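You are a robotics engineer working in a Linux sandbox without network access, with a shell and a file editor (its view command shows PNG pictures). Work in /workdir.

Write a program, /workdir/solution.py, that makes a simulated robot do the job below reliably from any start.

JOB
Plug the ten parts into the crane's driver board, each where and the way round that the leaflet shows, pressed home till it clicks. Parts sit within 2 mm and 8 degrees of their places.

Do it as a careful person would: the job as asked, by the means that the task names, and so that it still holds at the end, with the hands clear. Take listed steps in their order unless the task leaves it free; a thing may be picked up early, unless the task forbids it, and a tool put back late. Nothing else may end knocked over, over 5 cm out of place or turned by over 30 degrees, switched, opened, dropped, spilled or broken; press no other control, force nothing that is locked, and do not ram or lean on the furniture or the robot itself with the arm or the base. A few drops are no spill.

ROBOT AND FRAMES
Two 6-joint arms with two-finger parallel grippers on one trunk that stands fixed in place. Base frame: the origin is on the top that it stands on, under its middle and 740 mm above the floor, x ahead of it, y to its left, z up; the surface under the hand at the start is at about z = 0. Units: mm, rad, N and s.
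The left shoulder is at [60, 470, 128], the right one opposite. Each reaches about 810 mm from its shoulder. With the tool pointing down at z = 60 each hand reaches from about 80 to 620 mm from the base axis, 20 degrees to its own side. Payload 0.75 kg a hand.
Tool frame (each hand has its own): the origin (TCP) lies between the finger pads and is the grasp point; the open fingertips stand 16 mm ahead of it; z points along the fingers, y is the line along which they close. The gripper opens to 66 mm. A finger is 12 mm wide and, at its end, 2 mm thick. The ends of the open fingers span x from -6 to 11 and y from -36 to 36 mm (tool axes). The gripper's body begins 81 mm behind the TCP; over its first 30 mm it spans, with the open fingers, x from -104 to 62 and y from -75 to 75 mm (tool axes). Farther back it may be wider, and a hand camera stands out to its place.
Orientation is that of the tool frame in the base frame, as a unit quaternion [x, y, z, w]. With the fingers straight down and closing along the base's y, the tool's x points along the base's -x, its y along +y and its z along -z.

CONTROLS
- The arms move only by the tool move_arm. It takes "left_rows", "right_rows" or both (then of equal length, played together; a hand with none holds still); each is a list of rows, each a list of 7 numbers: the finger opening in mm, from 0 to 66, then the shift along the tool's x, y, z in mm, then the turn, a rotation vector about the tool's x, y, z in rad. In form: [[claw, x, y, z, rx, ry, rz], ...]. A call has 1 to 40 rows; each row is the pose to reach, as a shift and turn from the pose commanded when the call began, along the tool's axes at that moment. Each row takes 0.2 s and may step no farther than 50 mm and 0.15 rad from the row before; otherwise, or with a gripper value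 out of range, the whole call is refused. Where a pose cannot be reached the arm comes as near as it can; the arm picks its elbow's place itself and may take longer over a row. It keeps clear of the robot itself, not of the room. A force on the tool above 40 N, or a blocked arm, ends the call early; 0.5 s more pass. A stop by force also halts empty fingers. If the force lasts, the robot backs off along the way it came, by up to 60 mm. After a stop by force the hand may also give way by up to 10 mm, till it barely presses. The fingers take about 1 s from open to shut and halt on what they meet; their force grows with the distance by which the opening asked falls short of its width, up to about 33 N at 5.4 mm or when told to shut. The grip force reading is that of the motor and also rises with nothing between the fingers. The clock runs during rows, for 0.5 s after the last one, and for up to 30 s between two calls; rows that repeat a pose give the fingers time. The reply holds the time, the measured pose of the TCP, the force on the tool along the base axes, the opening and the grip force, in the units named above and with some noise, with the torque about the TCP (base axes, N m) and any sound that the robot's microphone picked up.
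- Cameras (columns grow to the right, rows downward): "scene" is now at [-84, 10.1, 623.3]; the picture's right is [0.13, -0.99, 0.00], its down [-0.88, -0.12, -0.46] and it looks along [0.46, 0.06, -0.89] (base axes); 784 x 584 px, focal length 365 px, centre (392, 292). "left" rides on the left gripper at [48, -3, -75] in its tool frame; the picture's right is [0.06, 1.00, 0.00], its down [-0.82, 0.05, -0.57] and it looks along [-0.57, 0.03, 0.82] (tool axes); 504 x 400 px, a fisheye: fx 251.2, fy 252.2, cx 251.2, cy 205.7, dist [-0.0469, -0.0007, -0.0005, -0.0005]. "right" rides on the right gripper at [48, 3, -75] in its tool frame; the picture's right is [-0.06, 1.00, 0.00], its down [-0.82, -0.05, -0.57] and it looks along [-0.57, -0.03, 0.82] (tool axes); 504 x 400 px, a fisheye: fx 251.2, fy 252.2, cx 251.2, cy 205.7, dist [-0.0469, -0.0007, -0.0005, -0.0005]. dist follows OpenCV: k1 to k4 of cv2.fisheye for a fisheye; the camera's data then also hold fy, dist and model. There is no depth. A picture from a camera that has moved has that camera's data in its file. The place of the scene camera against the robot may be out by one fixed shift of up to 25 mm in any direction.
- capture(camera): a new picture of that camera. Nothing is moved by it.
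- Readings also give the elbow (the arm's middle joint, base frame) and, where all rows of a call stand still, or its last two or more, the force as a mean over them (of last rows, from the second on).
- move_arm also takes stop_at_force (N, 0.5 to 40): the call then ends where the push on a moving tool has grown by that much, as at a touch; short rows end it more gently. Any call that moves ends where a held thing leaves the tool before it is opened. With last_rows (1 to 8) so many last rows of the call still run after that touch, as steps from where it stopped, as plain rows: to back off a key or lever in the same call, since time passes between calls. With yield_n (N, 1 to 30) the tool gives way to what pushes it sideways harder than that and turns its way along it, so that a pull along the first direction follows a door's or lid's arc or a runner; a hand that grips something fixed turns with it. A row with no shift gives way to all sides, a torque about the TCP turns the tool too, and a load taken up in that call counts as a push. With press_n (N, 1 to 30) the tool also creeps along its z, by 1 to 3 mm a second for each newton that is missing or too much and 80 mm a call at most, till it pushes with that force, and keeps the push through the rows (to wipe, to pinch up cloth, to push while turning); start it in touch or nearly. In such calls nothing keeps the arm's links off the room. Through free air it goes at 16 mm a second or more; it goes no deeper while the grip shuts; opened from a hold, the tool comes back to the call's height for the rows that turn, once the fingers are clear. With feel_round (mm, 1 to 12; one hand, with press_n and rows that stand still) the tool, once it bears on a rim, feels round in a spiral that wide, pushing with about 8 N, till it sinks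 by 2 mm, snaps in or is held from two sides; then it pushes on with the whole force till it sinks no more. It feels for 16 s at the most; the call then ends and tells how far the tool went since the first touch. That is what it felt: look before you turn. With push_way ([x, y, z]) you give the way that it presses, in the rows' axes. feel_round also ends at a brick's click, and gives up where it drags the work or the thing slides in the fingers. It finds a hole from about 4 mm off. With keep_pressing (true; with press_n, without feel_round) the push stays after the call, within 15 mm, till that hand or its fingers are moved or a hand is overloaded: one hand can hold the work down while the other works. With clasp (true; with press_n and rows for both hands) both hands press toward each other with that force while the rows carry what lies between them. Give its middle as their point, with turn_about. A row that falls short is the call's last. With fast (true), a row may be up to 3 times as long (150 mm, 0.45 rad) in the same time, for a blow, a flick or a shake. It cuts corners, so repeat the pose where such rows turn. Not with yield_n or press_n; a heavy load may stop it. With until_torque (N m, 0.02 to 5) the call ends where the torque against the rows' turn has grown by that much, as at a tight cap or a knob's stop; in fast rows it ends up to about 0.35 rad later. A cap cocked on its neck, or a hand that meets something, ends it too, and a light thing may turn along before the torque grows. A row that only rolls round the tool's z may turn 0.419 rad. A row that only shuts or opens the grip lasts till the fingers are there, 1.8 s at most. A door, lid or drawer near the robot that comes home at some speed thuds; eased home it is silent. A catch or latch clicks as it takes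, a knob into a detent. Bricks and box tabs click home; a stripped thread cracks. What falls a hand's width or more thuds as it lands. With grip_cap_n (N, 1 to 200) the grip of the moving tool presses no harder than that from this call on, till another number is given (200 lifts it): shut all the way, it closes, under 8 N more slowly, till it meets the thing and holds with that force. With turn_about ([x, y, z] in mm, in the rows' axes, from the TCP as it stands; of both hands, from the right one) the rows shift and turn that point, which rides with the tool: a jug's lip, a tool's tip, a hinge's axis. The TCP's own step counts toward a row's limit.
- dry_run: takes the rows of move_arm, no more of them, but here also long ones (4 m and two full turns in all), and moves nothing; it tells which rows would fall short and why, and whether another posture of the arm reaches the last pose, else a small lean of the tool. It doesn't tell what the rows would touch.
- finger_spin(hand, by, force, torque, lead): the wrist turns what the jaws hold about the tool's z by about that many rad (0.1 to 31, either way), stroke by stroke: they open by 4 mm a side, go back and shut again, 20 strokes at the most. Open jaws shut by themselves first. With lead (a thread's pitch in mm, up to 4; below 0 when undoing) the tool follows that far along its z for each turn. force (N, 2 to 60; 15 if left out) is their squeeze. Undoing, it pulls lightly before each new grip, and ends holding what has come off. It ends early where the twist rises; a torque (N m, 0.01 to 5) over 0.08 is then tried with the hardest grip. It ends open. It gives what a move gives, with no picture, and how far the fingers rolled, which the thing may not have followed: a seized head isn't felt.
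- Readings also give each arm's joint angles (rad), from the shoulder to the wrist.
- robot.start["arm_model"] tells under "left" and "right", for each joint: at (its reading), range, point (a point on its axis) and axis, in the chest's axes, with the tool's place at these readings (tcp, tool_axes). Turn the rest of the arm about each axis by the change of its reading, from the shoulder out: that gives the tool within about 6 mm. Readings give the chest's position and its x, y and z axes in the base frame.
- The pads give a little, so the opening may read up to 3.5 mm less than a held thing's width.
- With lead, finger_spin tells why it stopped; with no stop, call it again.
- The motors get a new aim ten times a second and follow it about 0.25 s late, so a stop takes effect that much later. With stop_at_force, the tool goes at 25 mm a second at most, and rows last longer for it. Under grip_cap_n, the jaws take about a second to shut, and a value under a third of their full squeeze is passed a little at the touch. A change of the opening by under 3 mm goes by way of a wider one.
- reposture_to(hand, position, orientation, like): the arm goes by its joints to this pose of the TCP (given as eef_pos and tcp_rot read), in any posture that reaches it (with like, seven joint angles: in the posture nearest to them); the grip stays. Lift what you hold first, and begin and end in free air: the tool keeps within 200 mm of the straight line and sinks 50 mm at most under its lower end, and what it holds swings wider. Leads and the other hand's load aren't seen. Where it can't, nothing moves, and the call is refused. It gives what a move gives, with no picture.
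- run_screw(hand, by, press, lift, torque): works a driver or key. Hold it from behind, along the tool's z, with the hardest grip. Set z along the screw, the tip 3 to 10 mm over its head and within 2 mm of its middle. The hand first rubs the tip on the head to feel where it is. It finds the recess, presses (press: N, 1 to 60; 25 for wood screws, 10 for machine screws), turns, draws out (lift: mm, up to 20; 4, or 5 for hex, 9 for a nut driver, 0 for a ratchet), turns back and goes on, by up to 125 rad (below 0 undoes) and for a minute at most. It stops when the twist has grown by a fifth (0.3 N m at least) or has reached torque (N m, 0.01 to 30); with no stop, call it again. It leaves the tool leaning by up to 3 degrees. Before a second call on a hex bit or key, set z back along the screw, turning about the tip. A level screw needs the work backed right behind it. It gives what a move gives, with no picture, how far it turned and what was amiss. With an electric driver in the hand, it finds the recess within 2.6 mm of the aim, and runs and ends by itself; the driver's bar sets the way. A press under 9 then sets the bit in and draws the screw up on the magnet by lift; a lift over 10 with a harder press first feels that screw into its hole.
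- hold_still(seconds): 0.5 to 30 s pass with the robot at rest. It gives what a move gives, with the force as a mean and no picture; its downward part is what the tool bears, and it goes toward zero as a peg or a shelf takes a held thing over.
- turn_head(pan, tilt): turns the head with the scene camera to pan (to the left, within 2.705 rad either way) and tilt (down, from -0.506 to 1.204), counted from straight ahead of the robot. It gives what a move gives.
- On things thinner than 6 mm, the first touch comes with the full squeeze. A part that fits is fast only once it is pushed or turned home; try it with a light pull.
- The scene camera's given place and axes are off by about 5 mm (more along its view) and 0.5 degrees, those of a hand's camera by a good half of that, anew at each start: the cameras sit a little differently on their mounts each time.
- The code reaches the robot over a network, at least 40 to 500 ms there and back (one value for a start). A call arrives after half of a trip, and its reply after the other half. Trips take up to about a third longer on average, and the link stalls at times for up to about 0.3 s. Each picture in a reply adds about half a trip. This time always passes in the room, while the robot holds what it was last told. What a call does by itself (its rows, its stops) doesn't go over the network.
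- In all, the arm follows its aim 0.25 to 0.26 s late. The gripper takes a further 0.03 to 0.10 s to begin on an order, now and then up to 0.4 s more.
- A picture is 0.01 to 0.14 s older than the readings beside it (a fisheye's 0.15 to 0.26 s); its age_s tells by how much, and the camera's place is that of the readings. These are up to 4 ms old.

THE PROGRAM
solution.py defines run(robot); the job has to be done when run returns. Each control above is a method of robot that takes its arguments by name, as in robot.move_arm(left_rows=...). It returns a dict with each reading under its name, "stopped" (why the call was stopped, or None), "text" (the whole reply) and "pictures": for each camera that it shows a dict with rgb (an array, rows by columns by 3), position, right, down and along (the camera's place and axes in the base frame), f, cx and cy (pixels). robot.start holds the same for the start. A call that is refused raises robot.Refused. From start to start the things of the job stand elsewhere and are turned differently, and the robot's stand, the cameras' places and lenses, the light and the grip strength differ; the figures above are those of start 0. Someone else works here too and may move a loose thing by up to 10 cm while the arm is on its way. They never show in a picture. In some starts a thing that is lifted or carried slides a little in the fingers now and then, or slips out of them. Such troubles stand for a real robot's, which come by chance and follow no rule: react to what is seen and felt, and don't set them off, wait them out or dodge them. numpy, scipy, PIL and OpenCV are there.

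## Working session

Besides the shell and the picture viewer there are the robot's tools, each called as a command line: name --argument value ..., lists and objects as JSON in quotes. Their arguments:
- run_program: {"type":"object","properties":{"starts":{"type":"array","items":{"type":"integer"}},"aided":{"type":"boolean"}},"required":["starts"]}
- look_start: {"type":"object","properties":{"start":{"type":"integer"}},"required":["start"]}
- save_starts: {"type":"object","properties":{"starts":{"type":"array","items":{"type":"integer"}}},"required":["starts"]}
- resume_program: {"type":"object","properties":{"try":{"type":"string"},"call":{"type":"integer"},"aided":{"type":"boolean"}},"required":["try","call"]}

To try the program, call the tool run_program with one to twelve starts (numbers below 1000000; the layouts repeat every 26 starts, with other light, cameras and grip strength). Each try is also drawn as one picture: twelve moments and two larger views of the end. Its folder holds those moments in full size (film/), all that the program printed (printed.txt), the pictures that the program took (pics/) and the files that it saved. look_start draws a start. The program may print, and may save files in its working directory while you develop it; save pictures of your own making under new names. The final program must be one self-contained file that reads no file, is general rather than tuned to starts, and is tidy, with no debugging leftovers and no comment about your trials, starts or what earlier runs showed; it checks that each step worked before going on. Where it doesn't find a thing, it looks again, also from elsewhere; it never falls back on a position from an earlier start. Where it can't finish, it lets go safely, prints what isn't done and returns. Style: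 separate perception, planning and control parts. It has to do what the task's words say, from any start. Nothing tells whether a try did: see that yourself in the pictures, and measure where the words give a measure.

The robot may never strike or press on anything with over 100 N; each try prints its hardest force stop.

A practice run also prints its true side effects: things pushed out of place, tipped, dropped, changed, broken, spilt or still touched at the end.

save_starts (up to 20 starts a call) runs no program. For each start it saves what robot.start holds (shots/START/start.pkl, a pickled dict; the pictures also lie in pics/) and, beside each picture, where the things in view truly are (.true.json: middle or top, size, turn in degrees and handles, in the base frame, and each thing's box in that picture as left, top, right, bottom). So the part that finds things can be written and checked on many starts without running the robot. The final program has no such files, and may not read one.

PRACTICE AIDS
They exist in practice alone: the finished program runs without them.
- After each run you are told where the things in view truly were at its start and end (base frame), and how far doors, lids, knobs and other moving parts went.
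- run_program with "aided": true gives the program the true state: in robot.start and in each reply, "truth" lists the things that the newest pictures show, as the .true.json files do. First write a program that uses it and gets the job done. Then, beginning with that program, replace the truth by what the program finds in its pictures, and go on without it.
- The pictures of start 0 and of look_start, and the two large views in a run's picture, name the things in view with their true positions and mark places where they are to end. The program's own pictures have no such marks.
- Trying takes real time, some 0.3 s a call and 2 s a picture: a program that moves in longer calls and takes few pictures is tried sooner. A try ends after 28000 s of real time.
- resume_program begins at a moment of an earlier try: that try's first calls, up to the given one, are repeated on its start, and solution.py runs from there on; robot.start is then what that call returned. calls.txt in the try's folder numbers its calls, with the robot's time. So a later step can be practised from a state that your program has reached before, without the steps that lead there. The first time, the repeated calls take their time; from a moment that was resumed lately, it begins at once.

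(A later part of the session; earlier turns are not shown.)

run_program --starts '[116,117,118,119,120,121,122,123,124,125,126,127]'

```text
start 116: the program ran to its end; ended at 852 s after 491 calls; force stops 0; side effects: none; picture: runs/026_start116/film.png
truly, at the start (base frame, mm): processor module middle [324.0, 50.0, 15.0], turned -151.0 degrees; amplifier module middle [340.0, -30.0, 18.0], turned 92.0 degrees; amplifier module middle [222.0, -120.0, 12.0], turned -82.0 degrees; display module middle [431.0, 59.0, 14.0], turned 161.0 degrees; plug-in relay middle [478.0, -152.0, 14.0], turned 1.0 degrees; plug-in relay middle [272.0, 73.0, 20.0], turned -103.0 degrees; flat fuse middle [484.0, 116.0, 3.0], turned 99.0 degrees; short terminal plug middle [225.0, 91.0, 11.0], turned -59.0 degrees; long terminal plug middle [174.0, 24.0, 11.0], turned 45.0 degrees; speed knob middle [366.0, -116.0, 14.0], turned -156.0 degrees; antistatic parts board middle [360.0, -35.0, 6.0], turned -90.0 degrees; socketed circuit board middle [360.0, 225.0, 17.0], turned -90.0 degrees; blue club t-shirt middle [305.0, -315.0, 31.0], its own corners (two of the hem, then the upper outer ends) [[301.0, -311.0, 31.0], [307.0, -329.0, 1.0], [326.0, -258.0, 1.0], [361.0, -409.0, 1.0]], the middle of its top edge [373.0, -320.0, 2.0], 19% lying open; leaflet middle [622.0, 171.0, 133.0], turned -87.0 degrees
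truly, at the end (base frame, mm): processor module middle [332.0, 286.0, 29.0], turned -90.0 degrees; amplifier module middle [332.0, 237.0, 32.0], turned -91.0 degrees; amplifier module middle [332.0, 203.0, 32.0], turned -90.0 degrees; display module middle [360.0, 159.0, 28.0], turned -90.0 degrees; plug-in relay middle [396.0, 231.0, 34.0], turned 90.0 degrees; plug-in relay middle [396.0, 199.0, 34.0], turned -90.0 degrees; flat fuse middle [402.0, 267.0, 30.0], turned 89.0 degrees; short terminal plug middle [402.0, 301.0, 31.0], turned -90.0 degrees; long terminal plug middle [404.0, 157.0, 31.0], turned 90.0 degrees; speed knob middle [318.0, 157.0, 34.0], turned -158.0 degrees; blue club t-shirt middle [305.0, -315.0, 31.0], its own corners (two of the hem, then the upper outer ends) [[301.0, -311.0, 31.0], [307.0, -329.0, 1.0], [326.0, -258.0, 1.0], [361.0, -409.0, 1.0]], the middle of its top edge [373.0, -320.0, 2.0], 19% lying open; socketed circuit board middle [360.0, 225.0, 17.0], turned -90.0 degrees; antistatic parts board middle [359.0, -35.0, 6.0], turned -90.0 degrees; leaflet middle [622.0, 171.0, 133.0], turned -87.0 degrees; yellow duster middle [285.0, 758.0, 16.0], its own corners [[377.0, 855.0, 18.0], [365.0, 799.0, 16.0], [195.0, 679.0, 1.0], [239.0, 832.0, 1.0]], 33% lying open
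5 V: the short terminal plug is not square in the fingers, which are 0 mm apart
seated 10 cpu 52

start 117: the program ran to its end; ended at 842 s after 565 calls; force stops 0; side effects: none; picture: runs/026_start117/film.png
truly, at the start (base frame, mm): processor module middle [108.0, -49.0, 9.0], turned 61.0 degrees; amplifier module middle [145.0, -136.0, 12.0], turned -67.0 degrees; amplifier module middle [212.0, -133.0, 12.0], turned -14.0 degrees; display module middle [276.0, -105.0, 14.0], turned 141.0 degrees; plug-in relay middle [366.0, -196.0, 14.0], turned 5.0 degrees; plug-in relay middle [415.0, -107.0, 20.0], turned -143.0 degrees; flat fuse middle [226.0, -69.0, 3.0], turned -166.0 degrees; short terminal plug middle [308.0, -28.0, 17.0], turned -9.0 degrees; long terminal plug middle [217.0, 11.0, 11.0], turned -66.0 degrees; speed knob middle [481.0, 190.0, 8.0], turned 9.0 degrees; socketed circuit board middle [360.0, 225.0, 17.0], turned -90.0 degrees; antistatic parts board middle [360.0, -35.0, 6.0], turned -90.0 degrees; blue club t-shirt middle [305.0, -315.0, 31.0], its own corners (two of the hem, then the upper outer ends) [[301.0, -311.0, 31.0], [307.0, -329.0, 1.0], [326.0, -258.0, 1.0], [361.0, -409.0, 1.0]], the middle of its top edge [373.0, -320.0, 2.0], 19% lying open; leaflet middle [617.0, 137.0, 133.0], turned -90.0 degrees
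truly, at the end (base frame, mm): processor module middle [331.0, 286.0, 29.0], turned -90.0 degrees; amplifier module middle [331.0, 237.0, 32.0], turned -90.0 degrees; amplifier module middle [331.0, 203.0, 32.0], turned -90.0 degrees; display module middle [360.0, 159.0, 28.0], turned -89.0 degrees; plug-in relay middle [395.0, 231.0, 34.0], turned 90.0 degrees; plug-in relay middle [395.0, 199.0, 34.0], turned -90.0 degrees; flat fuse middle [401.0, 267.0, 30.0], turned 90.0 degrees; short terminal plug middle [401.0, 301.0, 31.0], turned 91.0 degrees; long terminal plug middle [404.0, 157.0, 31.0], turned -90.0 degrees; speed knob middle [318.0, 157.0, 34.0], turned 25.0 degrees; blue club t-shirt middle [305.0, -315.0, 31.0], its own corners (two of the hem, then the upper outer ends) [[301.0, -311.0, 31.0], [307.0, -329.0, 1.0], [326.0, -258.0, 1.0], [361.0, -409.0, 1.0]], the middle of its top edge [373.0, -320.0, 2.0], 19% lying open; socketed circuit board middle [359.0, 225.0, 17.0], turned -90.0 degrees; antistatic parts board middle [360.0, -35.0, 6.0], turned -90.0 degrees; leaflet middle [617.0, 137.0, 133.0], turned -90.0 degrees; yellow duster middle [285.0, 758.0, 16.0], its own corners [[377.0, 855.0, 18.0], [365.0, 799.0, 16.0], [195.0, 679.0, 1.0], [239.0, 832.0, 1.0]], 33% lying open
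seated 10 cpu 57

start 118: the program ran to its end; ended at 642 s after 500 calls; force stops 0; side effects: none; picture: runs/026_start118/film.png
truly, at the start (base frame, mm): processor module middle [293.0, -47.0, 15.0], turned -178.0 degrees; amplifier module middle [226.0, 83.0, 12.0], turned -130.0 degrees; amplifier module middle [307.0, -209.0, 12.0], turned -9.0 degrees; display module middle [216.0, 23.0, 8.0], turned -154.0 degrees; plug-in relay middle [262.0, -111.0, 20.0], turned -154.0 degrees; plug-in relay middle [239.0, -180.0, 14.0], turned -166.0 degrees; flat fuse middle [375.0, -86.0, 9.0], turned 85.0 degrees; short terminal plug middle [199.0, -46.0, 11.0], turned -60.0 degrees; long terminal plug middle [401.0, -142.0, 17.0], turned 26.0 degrees; speed knob middle [487.0, 142.0, 8.0], turned -93.0 degrees; antistatic parts board middle [360.0, -35.0, 6.0], turned -90.0 degrees; blue club t-shirt middle [305.0, -315.0, 31.0], its own corners (two of the hem, then the upper outer ends) [[301.0, -311.0, 31.0], [307.0, -329.0, 1.0], [326.0, -258.0, 1.0], [361.0, -409.0, 1.0]], the middle of its top edge [373.0, -320.0, 2.0], 19% lying open; socketed circuit board middle [360.0, 225.0, 17.0], turned -90.0 degrees; leaflet middle [617.0, 99.0, 133.0], turned -91.0 degrees
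truly, at the end (base frame, mm): processor module middle [332.0, 286.0, 29.0], turned -90.0 degrees; amplifier module middle [332.0, 203.0, 32.0], turned -90.0 degrees; amplifier module middle [332.0, 237.0, 32.0], turned -90.0 degrees; display module middle [360.0, 159.0, 28.0], turned -90.0 degrees; plug-in relay middle [396.0, 199.0, 34.0], turned -90.0 degrees; plug-in relay middle [396.0, 231.0, 34.0], turned -90.0 degrees; flat fuse middle [402.0, 267.0, 30.0], turned 91.0 degrees; short terminal plug middle [402.0, 301.0, 31.0], turned -89.0 degrees; long terminal plug middle [404.0, 157.0, 31.0], turned 90.0 degrees; speed knob middle [318.0, 157.0, 34.0], turned -77.0 degrees; blue club t-shirt middle [305.0, -315.0, 31.0], its own corners (two of the hem, then the upper outer ends) [[301.0, -311.0, 31.0], [307.0, -329.0, 1.0], [326.0, -258.0, 1.0], [361.0, -409.0, 1.0]], the middle of its top edge [373.0, -320.0, 2.0], 19% lying open; socketed circuit board middle [360.0, 225.0, 17.0], turned -90.0 degrees; antistatic parts board middle [360.0, -35.0, 6.0], turned -90.0 degrees; yellow duster middle [285.0, 758.0, 16.0], its own corners [[377.0, 855.0, 18.0], [365.0, 799.0, 16.0], [195.0, 679.0, 1.0], [239.0, 832.0, 1.0]], 33% lying open; leaflet middle [617.0, 99.0, 133.0], turned -91.0 degrees
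seated 10 cpu 52

start 119: the program ran to its end; ended at 813 s after 505 calls; force stops 0; side effects: none; picture: runs/026_start119/film.png
truly, at the start (base frame, mm): processor module middle [223.0, 53.0, 15.0], turned -21.0 degrees; amplifier module middle [181.0, -104.0, 12.0], turned -22.0 degrees; amplifier module middle [307.0, -158.0, 15.0], turned -55.0 degrees; display module middle [341.0, 49.0, 14.0], turned 69.0 degrees; plug-in relay middle [428.0, 122.0, 14.0], turned -135.0 degrees; plug-in relay middle [207.0, -12.0, 20.0], turned -110.0 degrees; flat fuse middle [89.0, -79.0, 3.0], turned -117.0 degrees; short terminal plug middle [416.0, 4.0, 17.0], turned 160.0 degrees; long terminal plug middle [434.0, -130.0, 13.0], turned 150.0 degrees; speed knob middle [225.0, -183.0, 8.0], turned 110.0 degrees; leaflet middle [558.0, 179.0, 133.0], turned -89.0 degrees; socketed circuit board middle [310.0, 225.0, 17.0], turned -90.0 degrees; antistatic parts board middle [310.0, -35.0, 6.0], turned -90.0 degrees; blue club t-shirt middle [255.0, -315.0, 31.0], its own corners (two of the hem, then the upper outer ends) [[251.0, -311.0, 31.0], [257.0, -329.0, 1.0], [276.0, -258.0, 1.0], [311.0, -409.0, 1.0]], the middle of its top edge [324.0, -319.0, 2.0], 19% lying open
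truly, at the end (base frame, mm): processor module middle [281.0, 286.0, 29.0], turned -90.0 degrees; amplifier module middle [281.0, 203.0, 32.0], turned -90.0 degrees; amplifier module middle [281.0, 237.0, 32.0], turned -90.0 degrees; display module middle [310.0, 160.0, 28.0], turned -90.0 degrees; plug-in relay middle [345.0, 232.0, 34.0], turned -90.0 degrees; plug-in relay middle [345.0, 200.0, 34.0], turned -90.0 degrees; flat fuse middle [351.0, 268.0, 30.0], turned 90.0 degrees; short terminal plug middle [351.0, 302.0, 31.0], turned 90.0 degrees; long terminal plug middle [354.0, 158.0, 31.0], turned -90.0 degrees; speed knob middle [268.0, 157.0, 34.0], turned -121.0 degrees; blue club t-shirt middle [255.0, -315.0, 31.0], its own corners (two of the hem, then the upper outer ends) [[251.0, -311.0, 31.0], [257.0, -329.0, 1.0], [276.0, -258.0, 1.0], [311.0, -409.0, 1.0]], the middle of its top edge [324.0, -319.0, 2.0], 19% lying open; socketed circuit board middle [309.0, 226.0, 17.0], turned -90.0 degrees; leaflet middle [558.0, 179.0, 133.0], turned -89.0 degrees; antistatic parts board middle [310.0, -35.0, 6.0], turned -90.0 degrees; yellow duster middle [235.0, 758.0, 16.0], its own corners [[326.0, 855.0, 18.0], [314.0, 799.0, 16.0], [144.0, 679.0, 1.0], [189.0, 832.0, 1.0]], 33% lying open
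seated 10 cpu 55

start 120: the program ran to its end; ended at 912 s after 518 calls; force stops 0; side effects: none; picture: runs/026_start120/film.png
truly, at the start (base frame, mm): processor module middle [475.0, -111.0, 14.0], turned 0.0 degrees; amplifier module middle [216.0, -47.0, 12.0], turned 31.0 degrees; amplifier module middle [230.0, 29.0, 12.0], turned 147.0 degrees; display module middle [241.0, -111.0, 11.0], turned 61.0 degrees; plug-in relay middle [436.0, -212.0, 14.0], turned 127.0 degrees; plug-in relay middle [629.0, -107.0, 14.0], turned -171.0 degrees; flat fuse middle [313.0, -111.0, 9.0], turned -79.0 degrees; short terminal plug middle [345.0, -108.0, 17.0], turned 115.0 degrees; long terminal plug middle [155.0, -130.0, 11.0], turned 155.0 degrees; speed knob middle [472.0, 143.0, 8.0], turned 99.0 degrees; antistatic parts board middle [360.0, -35.0, 6.0], turned -90.0 degrees; socketed circuit board middle [360.0, 225.0, 17.0], turned -90.0 degrees; blue club t-shirt middle [305.0, -315.0, 31.0], its own corners (two of the hem, then the upper outer ends) [[301.0, -311.0, 31.0], [307.0, -329.0, 1.0], [326.0, -258.0, 1.0], [361.0, -409.0, 1.0]], the middle of its top edge [374.0, -319.0, 2.0], 19% lying open; leaflet middle [606.0, 164.0, 133.0], turned -93.0 degrees
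truly, at the end (base frame, mm): processor module middle [332.0, 286.0, 29.0], turned -90.0 degrees; amplifier module middle [332.0, 237.0, 32.0], turned -91.0 degrees; amplifier module middle [332.0, 203.0, 32.0], turned -90.0 degrees; display module middle [360.0, 159.0, 28.0], turned -91.0 degrees; plug-in relay middle [396.0, 199.0, 34.0], turned -90.0 degrees; plug-in relay middle [396.0, 231.0, 34.0], turned -90.0 degrees; flat fuse middle [402.0, 267.0, 30.0], turned 89.0 degrees; short terminal plug middle [402.0, 301.0, 31.0], turned -91.0 degrees; long terminal plug middle [404.0, 157.0, 31.0], turned -90.0 degrees; speed knob middle [318.0, 157.0, 34.0], turned 105.0 degrees; blue club t-shirt middle [305.0, -315.0, 31.0], its own corners (two of the hem, then the upper outer ends) [[301.0, -311.0, 31.0], [307.0, -329.0, 1.0], [326.0, -258.0, 1.0], [361.0, -409.0, 1.0]], the middle of its top edge [374.0, -319.0, 2.0], 19% lying open; socketed circuit board middle [360.0, 225.0, 17.0], turned -90.0 degrees; leaflet middle [606.0, 164.0, 133.0], turned -93.0 degrees; antistatic parts board middle [361.0, -35.0, 6.0], turned -90.0 degrees; yellow duster middle [285.0, 758.0, 16.0], its own corners [[376.0, 855.0, 18.0], [364.0, 799.0, 16.0], [194.0, 679.0, 1.0], [239.0, 832.0, 1.0]], 33% lying open
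seated 10 cpu 66

start 121: the program ran to its end; ended at 707 s after 509 calls; force stops 0; side effects: none; picture: runs/026_start121/film.png
truly, at the start (base frame, mm): processor module middle [318.0, -164.0, 12.0], turned -90.0 degrees; amplifier module middle [347.0, -30.0, 18.0], turned 168.0 degrees; amplifier module middle [271.0, 73.0, 18.0], turned -162.0 degrees; display module middle [220.0, -159.0, 8.0], turned -83.0 degrees; plug-in relay middle [291.0, -101.0, 20.0], turned 117.0 degrees; plug-in relay middle [556.0, -88.0, 14.0], turned 128.0 degrees; flat fuse middle [463.0, 66.0, 9.0], turned 34.0 degrees; short terminal plug middle [523.0, -143.0, 11.0], turned 158.0 degrees; long terminal plug middle [167.0, 25.0, 11.0], turned 31.0 degrees; speed knob middle [122.0, -90.0, 8.0], turned -42.0 degrees; socketed circuit board middle [360.0, 225.0, 17.0], turned -90.0 degrees; antistatic parts board middle [360.0, -35.0, 6.0], turned -90.0 degrees; blue club t-shirt middle [305.0, -315.0, 31.0], its own corners (two of the hem, then the upper outer ends) [[301.0, -311.0, 31.0], [307.0, -329.0, 1.0], [326.0, -258.0, 1.0], [361.0, -409.0, 1.0]], the middle of its top edge [374.0, -319.0, 2.0], 19% lying open; leaflet middle [606.0, 236.0, 133.0], turned -91.0 degrees
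truly, at the end (base frame, mm): processor module middle [332.0, 286.0, 29.0], turned -90.0 degrees; amplifier module middle [332.0, 203.0, 32.0], turned -90.0 degrees; amplifier module middle [332.0, 237.0, 32.0], turned -90.0 degrees; display module middle [360.0, 159.0, 28.0], turned -90.0 degrees; plug-in relay middle [396.0, 199.0, 34.0], turned 90.0 degrees; plug-in relay middle [396.0, 231.0, 34.0], turned -90.0 degrees; flat fuse middle [402.0, 267.0, 30.0], turned 89.0 degrees; short terminal plug middle [402.0, 301.0, 31.0], turned 90.0 degrees; long terminal plug middle [404.0, 157.0, 31.0], turned 90.0 degrees; speed knob middle [318.0, 157.0, 34.0], turned -25.0 degrees; blue club t-shirt middle [305.0, -315.0, 31.0], its own corners (two of the hem, then the upper outer ends) [[301.0, -311.0, 31.0], [307.0, -329.0, 1.0], [326.0, -258.0, 1.0], [361.0, -409.0, 1.0]], the middle of its top edge [374.0, -319.0, 2.0], 19% lying open; socketed circuit board middle [360.0, 225.0, 17.0], turned -90.0 degrees; leaflet middle [606.0, 236.0, 133.0], turned -91.0 degrees; antistatic parts board middle [361.0, -35.0, 6.0], turned -90.0 degrees
seated 10 cpu 61

start 122: the program ran to its end; ended at 957 s after 667 calls; force stops 0; side effects: none; picture: runs/026_start122/film.png
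truly, at the start (base frame, mm): processor module middle [317.0, -39.0, 15.0], turned 76.0 degrees; amplifier module middle [210.0, 84.0, 12.0], turned 73.0 degrees; amplifier module middle [226.0, -152.0, 12.0], turned 160.0 degrees; display module middle [323.0, -100.0, 14.0], turned -66.0 degrees; plug-in relay middle [214.0, -9.0, 14.0], turned 97.0 degrees; plug-in relay middle [271.0, -48.0, 20.0], turned -80.0 degrees; flat fuse middle [386.0, -29.0, 9.0], turned 150.0 degrees; short terminal plug middle [220.0, 32.0, 11.0], turned -101.0 degrees; long terminal plug middle [435.0, -163.0, 14.0], turned -96.0 degrees; speed knob middle [454.0, -76.0, 14.0], turned 5.0 degrees; socketed circuit board middle [360.0, 225.0, 17.0], turned -90.0 degrees; blue club t-shirt middle [305.0, -315.0, 31.0], its own corners (two of the hem, then the upper outer ends) [[301.0, -311.0, 31.0], [307.0, -329.0, 1.0], [326.0, -258.0, 1.0], [361.0, -409.0, 1.0]], the middle of its top edge [374.0, -319.0, 2.0], 19% lying open; antistatic parts board middle [360.0, -35.0, 6.0], turned -90.0 degrees; leaflet middle [613.0, 74.0, 133.0], turned -94.0 degrees
truly, at the end (base frame, mm): processor module middle [331.0, 286.0, 29.0], turned -90.0 degrees; amplifier module middle [332.0, 203.0, 32.0], turned -89.0 degrees; amplifier module middle [332.0, 237.0, 32.0], turned -89.0 degrees; display module middle [360.0, 159.0, 28.0], turned -90.0 degrees; plug-in relay middle [396.0, 199.0, 34.0], turned -90.0 degrees; plug-in relay middle [396.0, 231.0, 34.0], turned -90.0 degrees; flat fuse middle [401.0, 267.0, 30.0], turned 91.0 degrees; short terminal plug middle [401.0, 301.0, 31.0], turned -90.0 degrees; long terminal plug middle [404.0, 157.0, 31.0], turned -90.0 degrees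; speed knob middle [318.0, 157.0, 34.0], turned 7.0 degrees; blue club t-shirt middle [305.0, -315.0, 31.0], its own corners (two of the hem, then the upper outer ends) [[301.0, -311.0, 31.0], [307.0, -329.0, 1.0], [326.0, -258.0, 1.0], [361.0, -409.0, 1.0]], the middle of its top edge [374.0, -319.0, 2.0], 19% lying open; socketed circuit board middle [360.0, 225.0, 17.0], turned -90.0 degrees; antistatic parts board middle [360.0, -35.0, 6.0], turned -90.0 degrees; yellow duster middle [285.0, 758.0, 16.0], its own corners [[376.0, 855.0, 18.0], [364.0, 799.0, 16.0], [194.0, 679.0, 1.0], [239.0, 832.0, 1.0]], 33% lying open; leaflet middle [613.0, 74.0, 133.0], turned -94.0 degrees
seated 10 cpu 71

start 123: the program ran to its end; ended at 968 s after 688 calls; force stops 0; side effects: none; picture: runs/026_start123/film.png
truly, at the start (base frame, mm): processor module middle [238.0, -45.0, 13.0], turned -9.0 degrees; amplifier module middle [480.0, -125.0, 14.0], turned -108.0 degrees; amplifier module middle [377.0, -152.0, 18.0], turned -94.0 degrees; display module middle [265.0, -226.0, 14.0], turned -83.0 degrees; plug-in relay middle [317.0, -245.0, 20.0], turned -123.0 degrees; plug-in relay middle [503.0, -309.0, 14.0], turned 79.0 degrees; flat fuse middle [291.0, -110.0, 9.0], turned 68.0 degrees; short terminal plug middle [180.0, -222.0, 11.0], turned 116.0 degrees; long terminal plug middle [475.0, -182.0, 15.0], turned 174.0 degrees; speed knob middle [405.0, -279.0, 8.0], turned -137.0 degrees; socketed circuit board middle [360.0, 125.0, 17.0], turned -90.0 degrees; antistatic parts board middle [360.0, -135.0, 6.0], turned -90.0 degrees; blue club t-shirt middle [305.0, -415.0, 31.0], its own corners (two of the hem, then the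 upper outer ends) [[301.0, -411.0, 31.0], [307.0, -429.0, 1.0], [326.0, -358.0, 1.0], [361.0, -509.0, 1.0]], the middle of its top edge [374.0, -419.0, 2.0], 19% lying open; leaflet middle [610.0, 20.0, 133.0], turned -92.0 degrees
truly, at the end (base frame, mm): processor module middle [332.0, 186.0, 29.0], turned -90.0 degrees; amplifier module middle [332.0, 137.0, 32.0], turned -90.0 degrees; amplifier module middle [332.0, 103.0, 32.0], turned -90.0 degrees; display module middle [360.0, 59.0, 28.0], turned -90.0 degrees; plug-in relay middle [396.0, 99.0, 34.0], turned 90.0 degrees; plug-in relay middle [396.0, 131.0, 34.0], turned -90.0 degrees; flat fuse middle [402.0, 167.0, 30.0], turned 90.0 degrees; short terminal plug middle [402.0, 201.0, 31.0], turned 90.0 degrees; long terminal plug middle [404.0, 57.0, 31.0], turned 90.0 degrees; speed knob middle [318.0, 57.0, 34.0], turned -35.0 degrees; blue club t-shirt middle [305.0, -415.0, 31.0], its own corners (two of the hem, then the upper outer ends) [[301.0, -411.0, 31.0], [307.0, -429.0, 1.0], [326.0, -358.0, 1.0], [361.0, -509.0, 1.0]], the middle of its top edge [374.0, -419.0, 2.0], 19% lying open; socketed circuit board middle [360.0, 125.0, 17.0], turned -90.0 degrees; antistatic parts board middle [360.0, -134.0, 6.0], turned -90.0 degrees; yellow duster middle [285.0, 658.0, 16.0], its own corners [[376.0, 755.0, 18.0], [364.0, 699.0, 16.0], [195.0, 579.0, 1.0], [239.0, 732.0, 1.0]], 33% lying open; blue bench towel middle [145.0, 690.0, 16.0], its own corners [[125.0, 685.0, 1.0], [77.0, 613.0, 2.0], [191.0, 600.0, 1.0], [194.0, 841.0, 1.0]], 39% lying open
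5 V: the short terminal plug does not sit in the fingers as it should
seated 10 cpu 67

start 124: the program ran to its end; ended at 762 s after 555 calls; force stops 0; side effects: none; picture: runs/026_start124/film.png
truly, at the start (base frame, mm): processor module middle [185.0, 34.0, 9.0], turned -164.0 degrees; amplifier module middle [288.0, 74.0, 18.0], turned -153.0 degrees; amplifier module middle [414.0, 77.0, 18.0], turned 118.0 degrees; display module middle [191.0, -42.0, 8.0], turned -9.0 degrees; plug-in relay middle [413.0, -22.0, 20.0], turned 80.0 degrees; plug-in relay middle [258.0, -129.0, 20.0], turned -13.0 degrees; flat fuse middle [472.0, -77.0, 8.0], turned 87.0 degrees; short terminal plug middle [498.0, -88.0, 11.0], turned 95.0 degrees; long terminal plug middle [488.0, -168.0, 7.0], turned -119.0 degrees; speed knob middle [312.0, -87.0, 14.0], turned -92.0 degrees; socketed circuit board middle [360.0, 225.0, 17.0], turned -90.0 degrees; antistatic parts board middle [360.0, -35.0, 6.0], turned -90.0 degrees; blue club t-shirt middle [305.0, -315.0, 31.0], its own corners (two of the hem, then the upper outer ends) [[301.0, -311.0, 31.0], [307.0, -329.0, 1.0], [326.0, -258.0, 1.0], [361.0, -409.0, 1.0]], the middle of its top edge [373.0, -320.0, 2.0], 19% lying open; leaflet middle [615.0, 189.0, 133.0], turned -86.0 degrees
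truly, at the end (base frame, mm): processor module middle [332.0, 286.0, 29.0], turned -90.0 degrees; amplifier module middle [332.0, 203.0, 32.0], turned -90.0 degrees; amplifier module middle [332.0, 237.0, 32.0], turned -91.0 degrees; display module middle [360.0, 159.0, 28.0], turned -90.0 degrees; plug-in relay middle [396.0, 199.0, 34.0], turned -90.0 degrees; plug-in relay middle [396.0, 231.0, 34.0], turned 90.0 degrees; flat fuse middle [402.0, 267.0, 30.0], turned 90.0 degrees; short terminal plug middle [402.0, 301.0, 31.0], turned 90.0 degrees; long terminal plug middle [404.0, 157.0, 31.0], turned -90.0 degrees; speed knob middle [318.0, 157.0, 34.0], turned -76.0 degrees; blue club t-shirt middle [305.0, -315.0, 31.0], its own corners (two of the hem, then the upper outer ends) [[301.0, -311.0, 31.0], [307.0, -329.0, 1.0], [326.0, -258.0, 1.0], [361.0, -409.0, 1.0]], the middle of its top edge [373.0, -320.0, 2.0], 19% lying open; socketed circuit board middle [360.0, 225.0, 17.0], turned -90.0 degrees; leaflet middle [615.0, 189.0, 133.0], turned -86.0 degrees; antistatic parts board middle [360.0, -36.0, 6.0], turned -90.0 degrees; yellow duster middle [285.0, 758.0, 16.0], its own corners [[377.0, 855.0, 18.0], [365.0, 799.0, 16.0], [195.0, 679.0, 1.0], [239.0, 832.0, 1.0]], 33% lying open
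FUSE: the flat fuse does not sit in the fingers as it should
seated 10 cpu 60

start 125: the program ran to its end; ended at 1602 s after 1201 calls; force stops 4, the hardest at 40 N; side effects: none; picture: runs/026_start125/film.png
truly, at the start (base frame, mm): processor module middle [335.0, -160.0, 15.0], turned -5.0 degrees; amplifier module middle [384.0, -81.0, 18.0], turned 159.0 degrees; amplifier module middle [234.0, -94.0, 12.0], turned 175.0 degrees; display module middle [204.0, -228.0, 8.0], turned 147.0 degrees; plug-in relay middle [452.0, -52.0, 20.0], turned -21.0 degrees; plug-in relay middle [440.0, -201.0, 20.0], turned -159.0 degrees; flat fuse middle [483.0, -140.0, 3.0], turned 25.0 degrees; short terminal plug middle [326.0, -314.0, 11.0], turned -139.0 degrees; long terminal plug middle [266.0, -280.0, 11.0], turned -164.0 degrees; speed knob middle [497.0, -267.0, 8.0], turned 29.0 degrees; socketed circuit board middle [360.0, 125.0, 17.0], turned -90.0 degrees; antistatic parts board middle [360.0, -135.0, 6.0], turned -90.0 degrees; leaflet middle [616.0, 38.0, 133.0], turned -88.0 degrees; blue club t-shirt middle [305.0, -415.0, 31.0], its own corners (two of the hem, then the upper outer ends) [[301.0, -411.0, 31.0], [307.0, -429.0, 1.0], [326.0, -358.0, 1.0], [361.0, -509.0, 1.0]], the middle of its top edge [374.0, -419.0, 2.0], 19% lying open
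truly, at the end (base frame, mm): processor module middle [332.0, 186.0, 29.0], turned -90.0 degrees; amplifier module middle [332.0, 137.0, 32.0], turned -90.0 degrees; amplifier module middle [332.0, 103.0, 32.0], turned -90.0 degrees; display module middle [360.0, 59.0, 28.0], turned -90.0 degrees; plug-in relay middle [396.0, 131.0, 34.0], turned 90.0 degrees; plug-in relay middle [396.0, 99.0, 34.0], turned -90.0 degrees; flat fuse middle [503.0, -130.0, 3.0], turned 2.0 degrees; short terminal plug middle [402.0, 201.0, 31.0], turned -90.0 degrees; long terminal plug middle [404.0, 57.0, 31.0], turned -90.0 degrees; speed knob middle [318.0, 57.0, 34.0], turned 135.0 degrees; antistatic parts board middle [383.0, -117.0, 6.0], turned -88.0 degrees; leaflet middle [621.0, 39.0, 133.0], turned -87.0 degrees; socketed circuit board middle [360.0, 125.0, 17.0], turned -90.0 degrees; yellow duster middle [285.0, 658.0, 16.0], its own corners [[376.0, 755.0, 18.0], [364.0, 699.0, 16.0], [195.0, 579.0, 1.0], [239.0, 732.0, 1.0]], 33% lying open; blue club t-shirt middle [305.0, -415.0, 31.0], its own corners (two of the hem, then the upper outer ends) [[301.0, -411.0, 31.0], [307.0, -429.0, 1.0], [326.0, -358.0, 1.0], [361.0, -509.0, 1.0]], the middle of its top edge [374.0, -419.0, 2.0], 19% lying open; blue bench towel middle [145.0, 690.0, 16.0], its own corners [[125.0, 685.0, 1.0], [77.0, 613.0, 2.0], [191.0, 600.0, 1.0], [194.0, 841.0, 1.0]], 39% lying open
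FUSE: stopped in row 5 (right hand): the force on the tool passed its limit at 40 N (the readings are from after the stop); the commanded pose is now the measured one
FUSE: the fingers do not get down beside the flat fuse
FUSE: the fingers do not get down beside the flat fuse
FUSE: stopped in row 5 (right hand): the force on the tool passed its limit at 40 N (the readings are from after the stop); the commanded pose is now the measured one
FUSE: stopped in row 2 (right hand): the force on the tool passed its limit at 40 N (the readings are from after the stop); the commanded pose is now the measured one
FUSE: the fingers do not get down beside the flat fuse
FUSE: the fingers do not get down beside the flat fuse
FUSE: the fingers do not get down beside the flat fuse
FUSE: the fingers do not get down beside the flat fuse
FUSE: the fingers do not get down beside the flat fuse
FUSE: the fingers do not get down beside the flat fuse
FUSE: the fingers do not get down beside the flat fuse
FUSE: the fingers do not get down beside the flat fuse
FUSE: the fingers do not get down beside the flat fuse
FUSE: the fingers do not get down beside the flat fuse
FUSE: the fingers do not get down beside the flat fuse
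call limit
seated 9 cpu 102

start 126: the program ran to its end; ended at 835 s after 520 calls; force stops 0; side effects: none; picture: runs/026_start126/film.png
truly, at the start (base frame, mm): processor module middle [219.0, -30.0, 9.0], turned 2.0 degrees; amplifier module middle [379.0, -116.0, 18.0], turned 69.0 degrees; amplifier module middle [327.0, -208.0, 12.0], turned 177.0 degrees; display module middle [323.0, 46.0, 14.0], turned -75.0 degrees; plug-in relay middle [302.0, -145.0, 20.0], turned 122.0 degrees; plug-in relay middle [264.0, -184.0, 14.0], turned 10.0 degrees; flat fuse middle [248.0, 96.0, 3.0], turned -87.0 degrees; short terminal plug middle [234.0, 9.0, 11.0], turned -148.0 degrees; long terminal plug middle [331.0, -94.0, 17.0], turned -82.0 degrees; speed knob middle [486.0, 178.0, 8.0], turned -165.0 degrees; socketed circuit board middle [360.0, 225.0, 17.0], turned -90.0 degrees; antistatic parts board middle [360.0, -35.0, 6.0], turned -90.0 degrees; blue club t-shirt middle [305.0, -315.0, 31.0], its own corners (two of the hem, then the upper outer ends) [[301.0, -311.0, 31.0], [307.0, -329.0, 1.0], [326.0, -258.0, 1.0], [361.0, -409.0, 1.0]], the middle of its top edge [374.0, -319.0, 2.0], 19% lying open; leaflet middle [622.0, 157.0, 133.0], turned -92.0 degrees
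truly, at the end (base frame, mm): processor module middle [332.0, 286.0, 29.0], turned -90.0 degrees; amplifier module middle [332.0, 237.0, 32.0], turned -90.0 degrees; amplifier module middle [332.0, 203.0, 32.0], turned -90.0 degrees; display module middle [360.0, 159.0, 28.0], turned -90.0 degrees; plug-in relay middle [396.0, 199.0, 34.0], turned -90.0 degrees; plug-in relay middle [396.0, 231.0, 34.0], turned 90.0 degrees; flat fuse middle [402.0, 267.0, 30.0], turned 90.0 degrees; short terminal plug middle [402.0, 301.0, 31.0], turned -90.0 degrees; long terminal plug middle [404.0, 157.0, 31.0], turned 90.0 degrees; speed knob middle [318.0, 157.0, 34.0], turned -136.0 degrees; blue club t-shirt middle [305.0, -315.0, 31.0], its own corners (two of the hem, then the upper outer ends) [[301.0, -311.0, 31.0], [307.0, -329.0, 1.0], [326.0, -258.0, 1.0], [361.0, -409.0, 1.0]], the middle of its top edge [374.0, -319.0, 2.0], 19% lying open; socketed circuit board middle [360.0, 225.0, 17.0], turned -90.0 degrees; antistatic parts board middle [360.0, -35.0, 6.0], turned -90.0 degrees; leaflet middle [622.0, 157.0, 133.0], turned -92.0 degrees; yellow duster middle [285.0, 758.0, 16.0], its own corners [[376.0, 855.0, 18.0], [364.0, 799.0, 16.0], [194.0, 679.0, 1.0], [239.0, 832.0, 1.0]], 33% lying open
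seated 10 cpu 55

start 127: the program ran to its end; ended at 796 s after 569 calls; force stops 0; side effects: none; picture: runs/026_start127/film.png
truly, at the start (base frame, mm): processor module middle [138.0, -128.0, 9.0], turned -115.0 degrees; amplifier module middle [268.0, 92.0, 9.0], turned -1.0 degrees; amplifier module middle [343.0, -139.0, 18.0], turned -5.0 degrees; display module middle [170.0, 16.0, 8.0], turned 24.0 degrees; plug-in relay middle [213.0, -128.0, 20.0], turned 130.0 degrees; plug-in relay middle [87.0, 62.0, 14.0], turned -135.0 degrees; flat fuse middle [288.0, -142.0, 9.0], turned 165.0 degrees; short terminal plug middle [385.0, -158.0, 11.0], turned -85.0 degrees; long terminal plug middle [422.0, 119.0, 11.0], turned -151.0 degrees; speed knob middle [317.0, 4.0, 14.0], turned 114.0 degrees; blue club t-shirt middle [255.0, -315.0, 31.0], its own corners (two of the hem, then the upper outer ends) [[251.0, -311.0, 31.0], [257.0, -329.0, 1.0], [276.0, -258.0, 1.0], [311.0, -409.0, 1.0]], the middle of its top edge [323.0, -320.0, 2.0], 19% lying open; antistatic parts board middle [310.0, -35.0, 6.0], turned -90.0 degrees; socketed circuit board middle [310.0, 225.0, 17.0], turned -90.0 degrees; leaflet middle [566.0, 116.0, 133.0], turned -92.0 degrees
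truly, at the end (base frame, mm): processor module middle [282.0, 286.0, 29.0], turned -90.0 degrees; amplifier module middle [282.0, 203.0, 32.0], turned -90.0 degrees; amplifier module middle [282.0, 237.0, 32.0], turned -91.0 degrees; display module middle [310.0, 159.0, 28.0], turned -90.0 degrees; plug-in relay middle [346.0, 231.0, 34.0], turned 88.0 degrees; plug-in relay middle [346.0, 199.0, 34.0], turned 90.0 degrees; flat fuse middle [352.0, 267.0, 30.0], turned 90.0 degrees; short terminal plug middle [352.0, 301.0, 31.0], turned 89.0 degrees; long terminal plug middle [354.0, 157.0, 31.0], turned -90.0 degrees; speed knob middle [268.0, 157.0, 34.0], turned 137.0 degrees; blue club t-shirt middle [255.0, -315.0, 31.0], its own corners (two of the hem, then the upper outer ends) [[251.0, -311.0, 31.0], [257.0, -329.0, 1.0], [276.0, -258.0, 1.0], [311.0, -409.0, 1.0]], the middle of its top edge [323.0, -320.0, 2.0], 19% lying open; socketed circuit board middle [310.0, 225.0, 17.0], turned -90.0 degrees; antistatic parts board middle [310.0, -36.0, 6.0], turned -90.0 degrees; leaflet middle [566.0, 116.0, 133.0], turned -92.0 degrees; yellow duster middle [235.0, 758.0, 16.0], its own corners [[327.0, 855.0, 18.0], [315.0, 799.0, 16.0], [145.0, 679.0, 1.0], [189.0, 832.0, 1.0]], 33% lying open
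FUSE: the flat fuse does not go in
seated 10 cpu 66
```

```bash
cd /workdir && cp -r src bak/src026 && grep -n "FUSE\|fuse" runs/026_start125/trace.txt | head -20; cat tr
```

```text
209:276 366s ===== FUSE cpu 42
210:282 376s examine flat fuse right [466 -150 8.0] [467 -148 3.1] [0.00 1.00 -0.00] 0.56 0.15
221:294 390s PRINT FUSE: stopped in row 5 (right hand): the force on the tool passed its limit at 40 N (the readings are from after the stop); the commanded pose is now the measured one
222:302 403s examine flat fuse right [466 -150 8.0] [467 -148 2.96] [0.00 1.00 -0.00] 0.59 0.15
248:329 437s PRINT FUSE: the fingers do not get down beside the flat fuse
249:337 450s examine flat fuse right [466 -150 8.0] [468 -147 2.78] [0.00 1.00 -0.00] 0.57 0.16
276:365 484s PRINT FUSE: the fingers do not get down beside the flat fuse
277:373 496s examine flat fuse right [468 -150 8.0] [470 -147 3.6] [0.00 1.00 -0.00] 0.62 0.16
302:401 532s PRINT FUSE: stopped in row 5 (right hand): the force on the tool passed its limit at 40 N (the readings are from after the stop); the commanded pose is now the measured one
303:409 545s examine flat fuse right [468 -150 8.0] [471 -146 2.85] [0.00 1.00 -0.00] 0.60 0.15
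322:430 572s PRINT FUSE: stopped in row 2 (right hand): the force on the tool passed its limit at 40 N (the readings are from after the stop); the commanded pose is now the measured one
323:438 585s examine flat fuse right [470 -150 8.0] [473 -146 3.2] [-0.00 1.00 -0.00] 0.60 0.17
349:465 617s PRINT FUSE: the fingers do not get down beside the flat fuse
350:473 630s examine flat fuse right [472 -148 8.0] [475 -145 2.64] [-0.00 1.00 -0.00] 0.55 0.17
376:500 661s PRINT FUSE: the fingers do not get down beside the flat fuse
377:508 673s examine flat fuse right [474 -146 8.0] [478 -144 2.59] [0.00 1.00 -0.00] 0.49 0.18
403:535 709s PRINT FUSE: the fingers do not get down beside the flat fuse
670:865 1088s ===== FUSE cpu 82
671:871 1097s examine flat fuse right [476 -146 8.0] [479 -143 2.82] [0.00 1.00 -0.00] 0.54 0.16
699:900 1130s PRINT FUSE: the fingers do not get down beside the flat fuse
#!/bin/bash
# ./tr run from to [all]
awk -v a=$2 -v b=$3 '{n=($1=="!!")?$2:$1} n+0>=a && n+0<=b' /workdir/runs/$1/trace.txt | if [ -z "$4" ]; then grep -vE "lower|glide| board | press |released"; else cat; fi | cut -c1-${W:-140}
```

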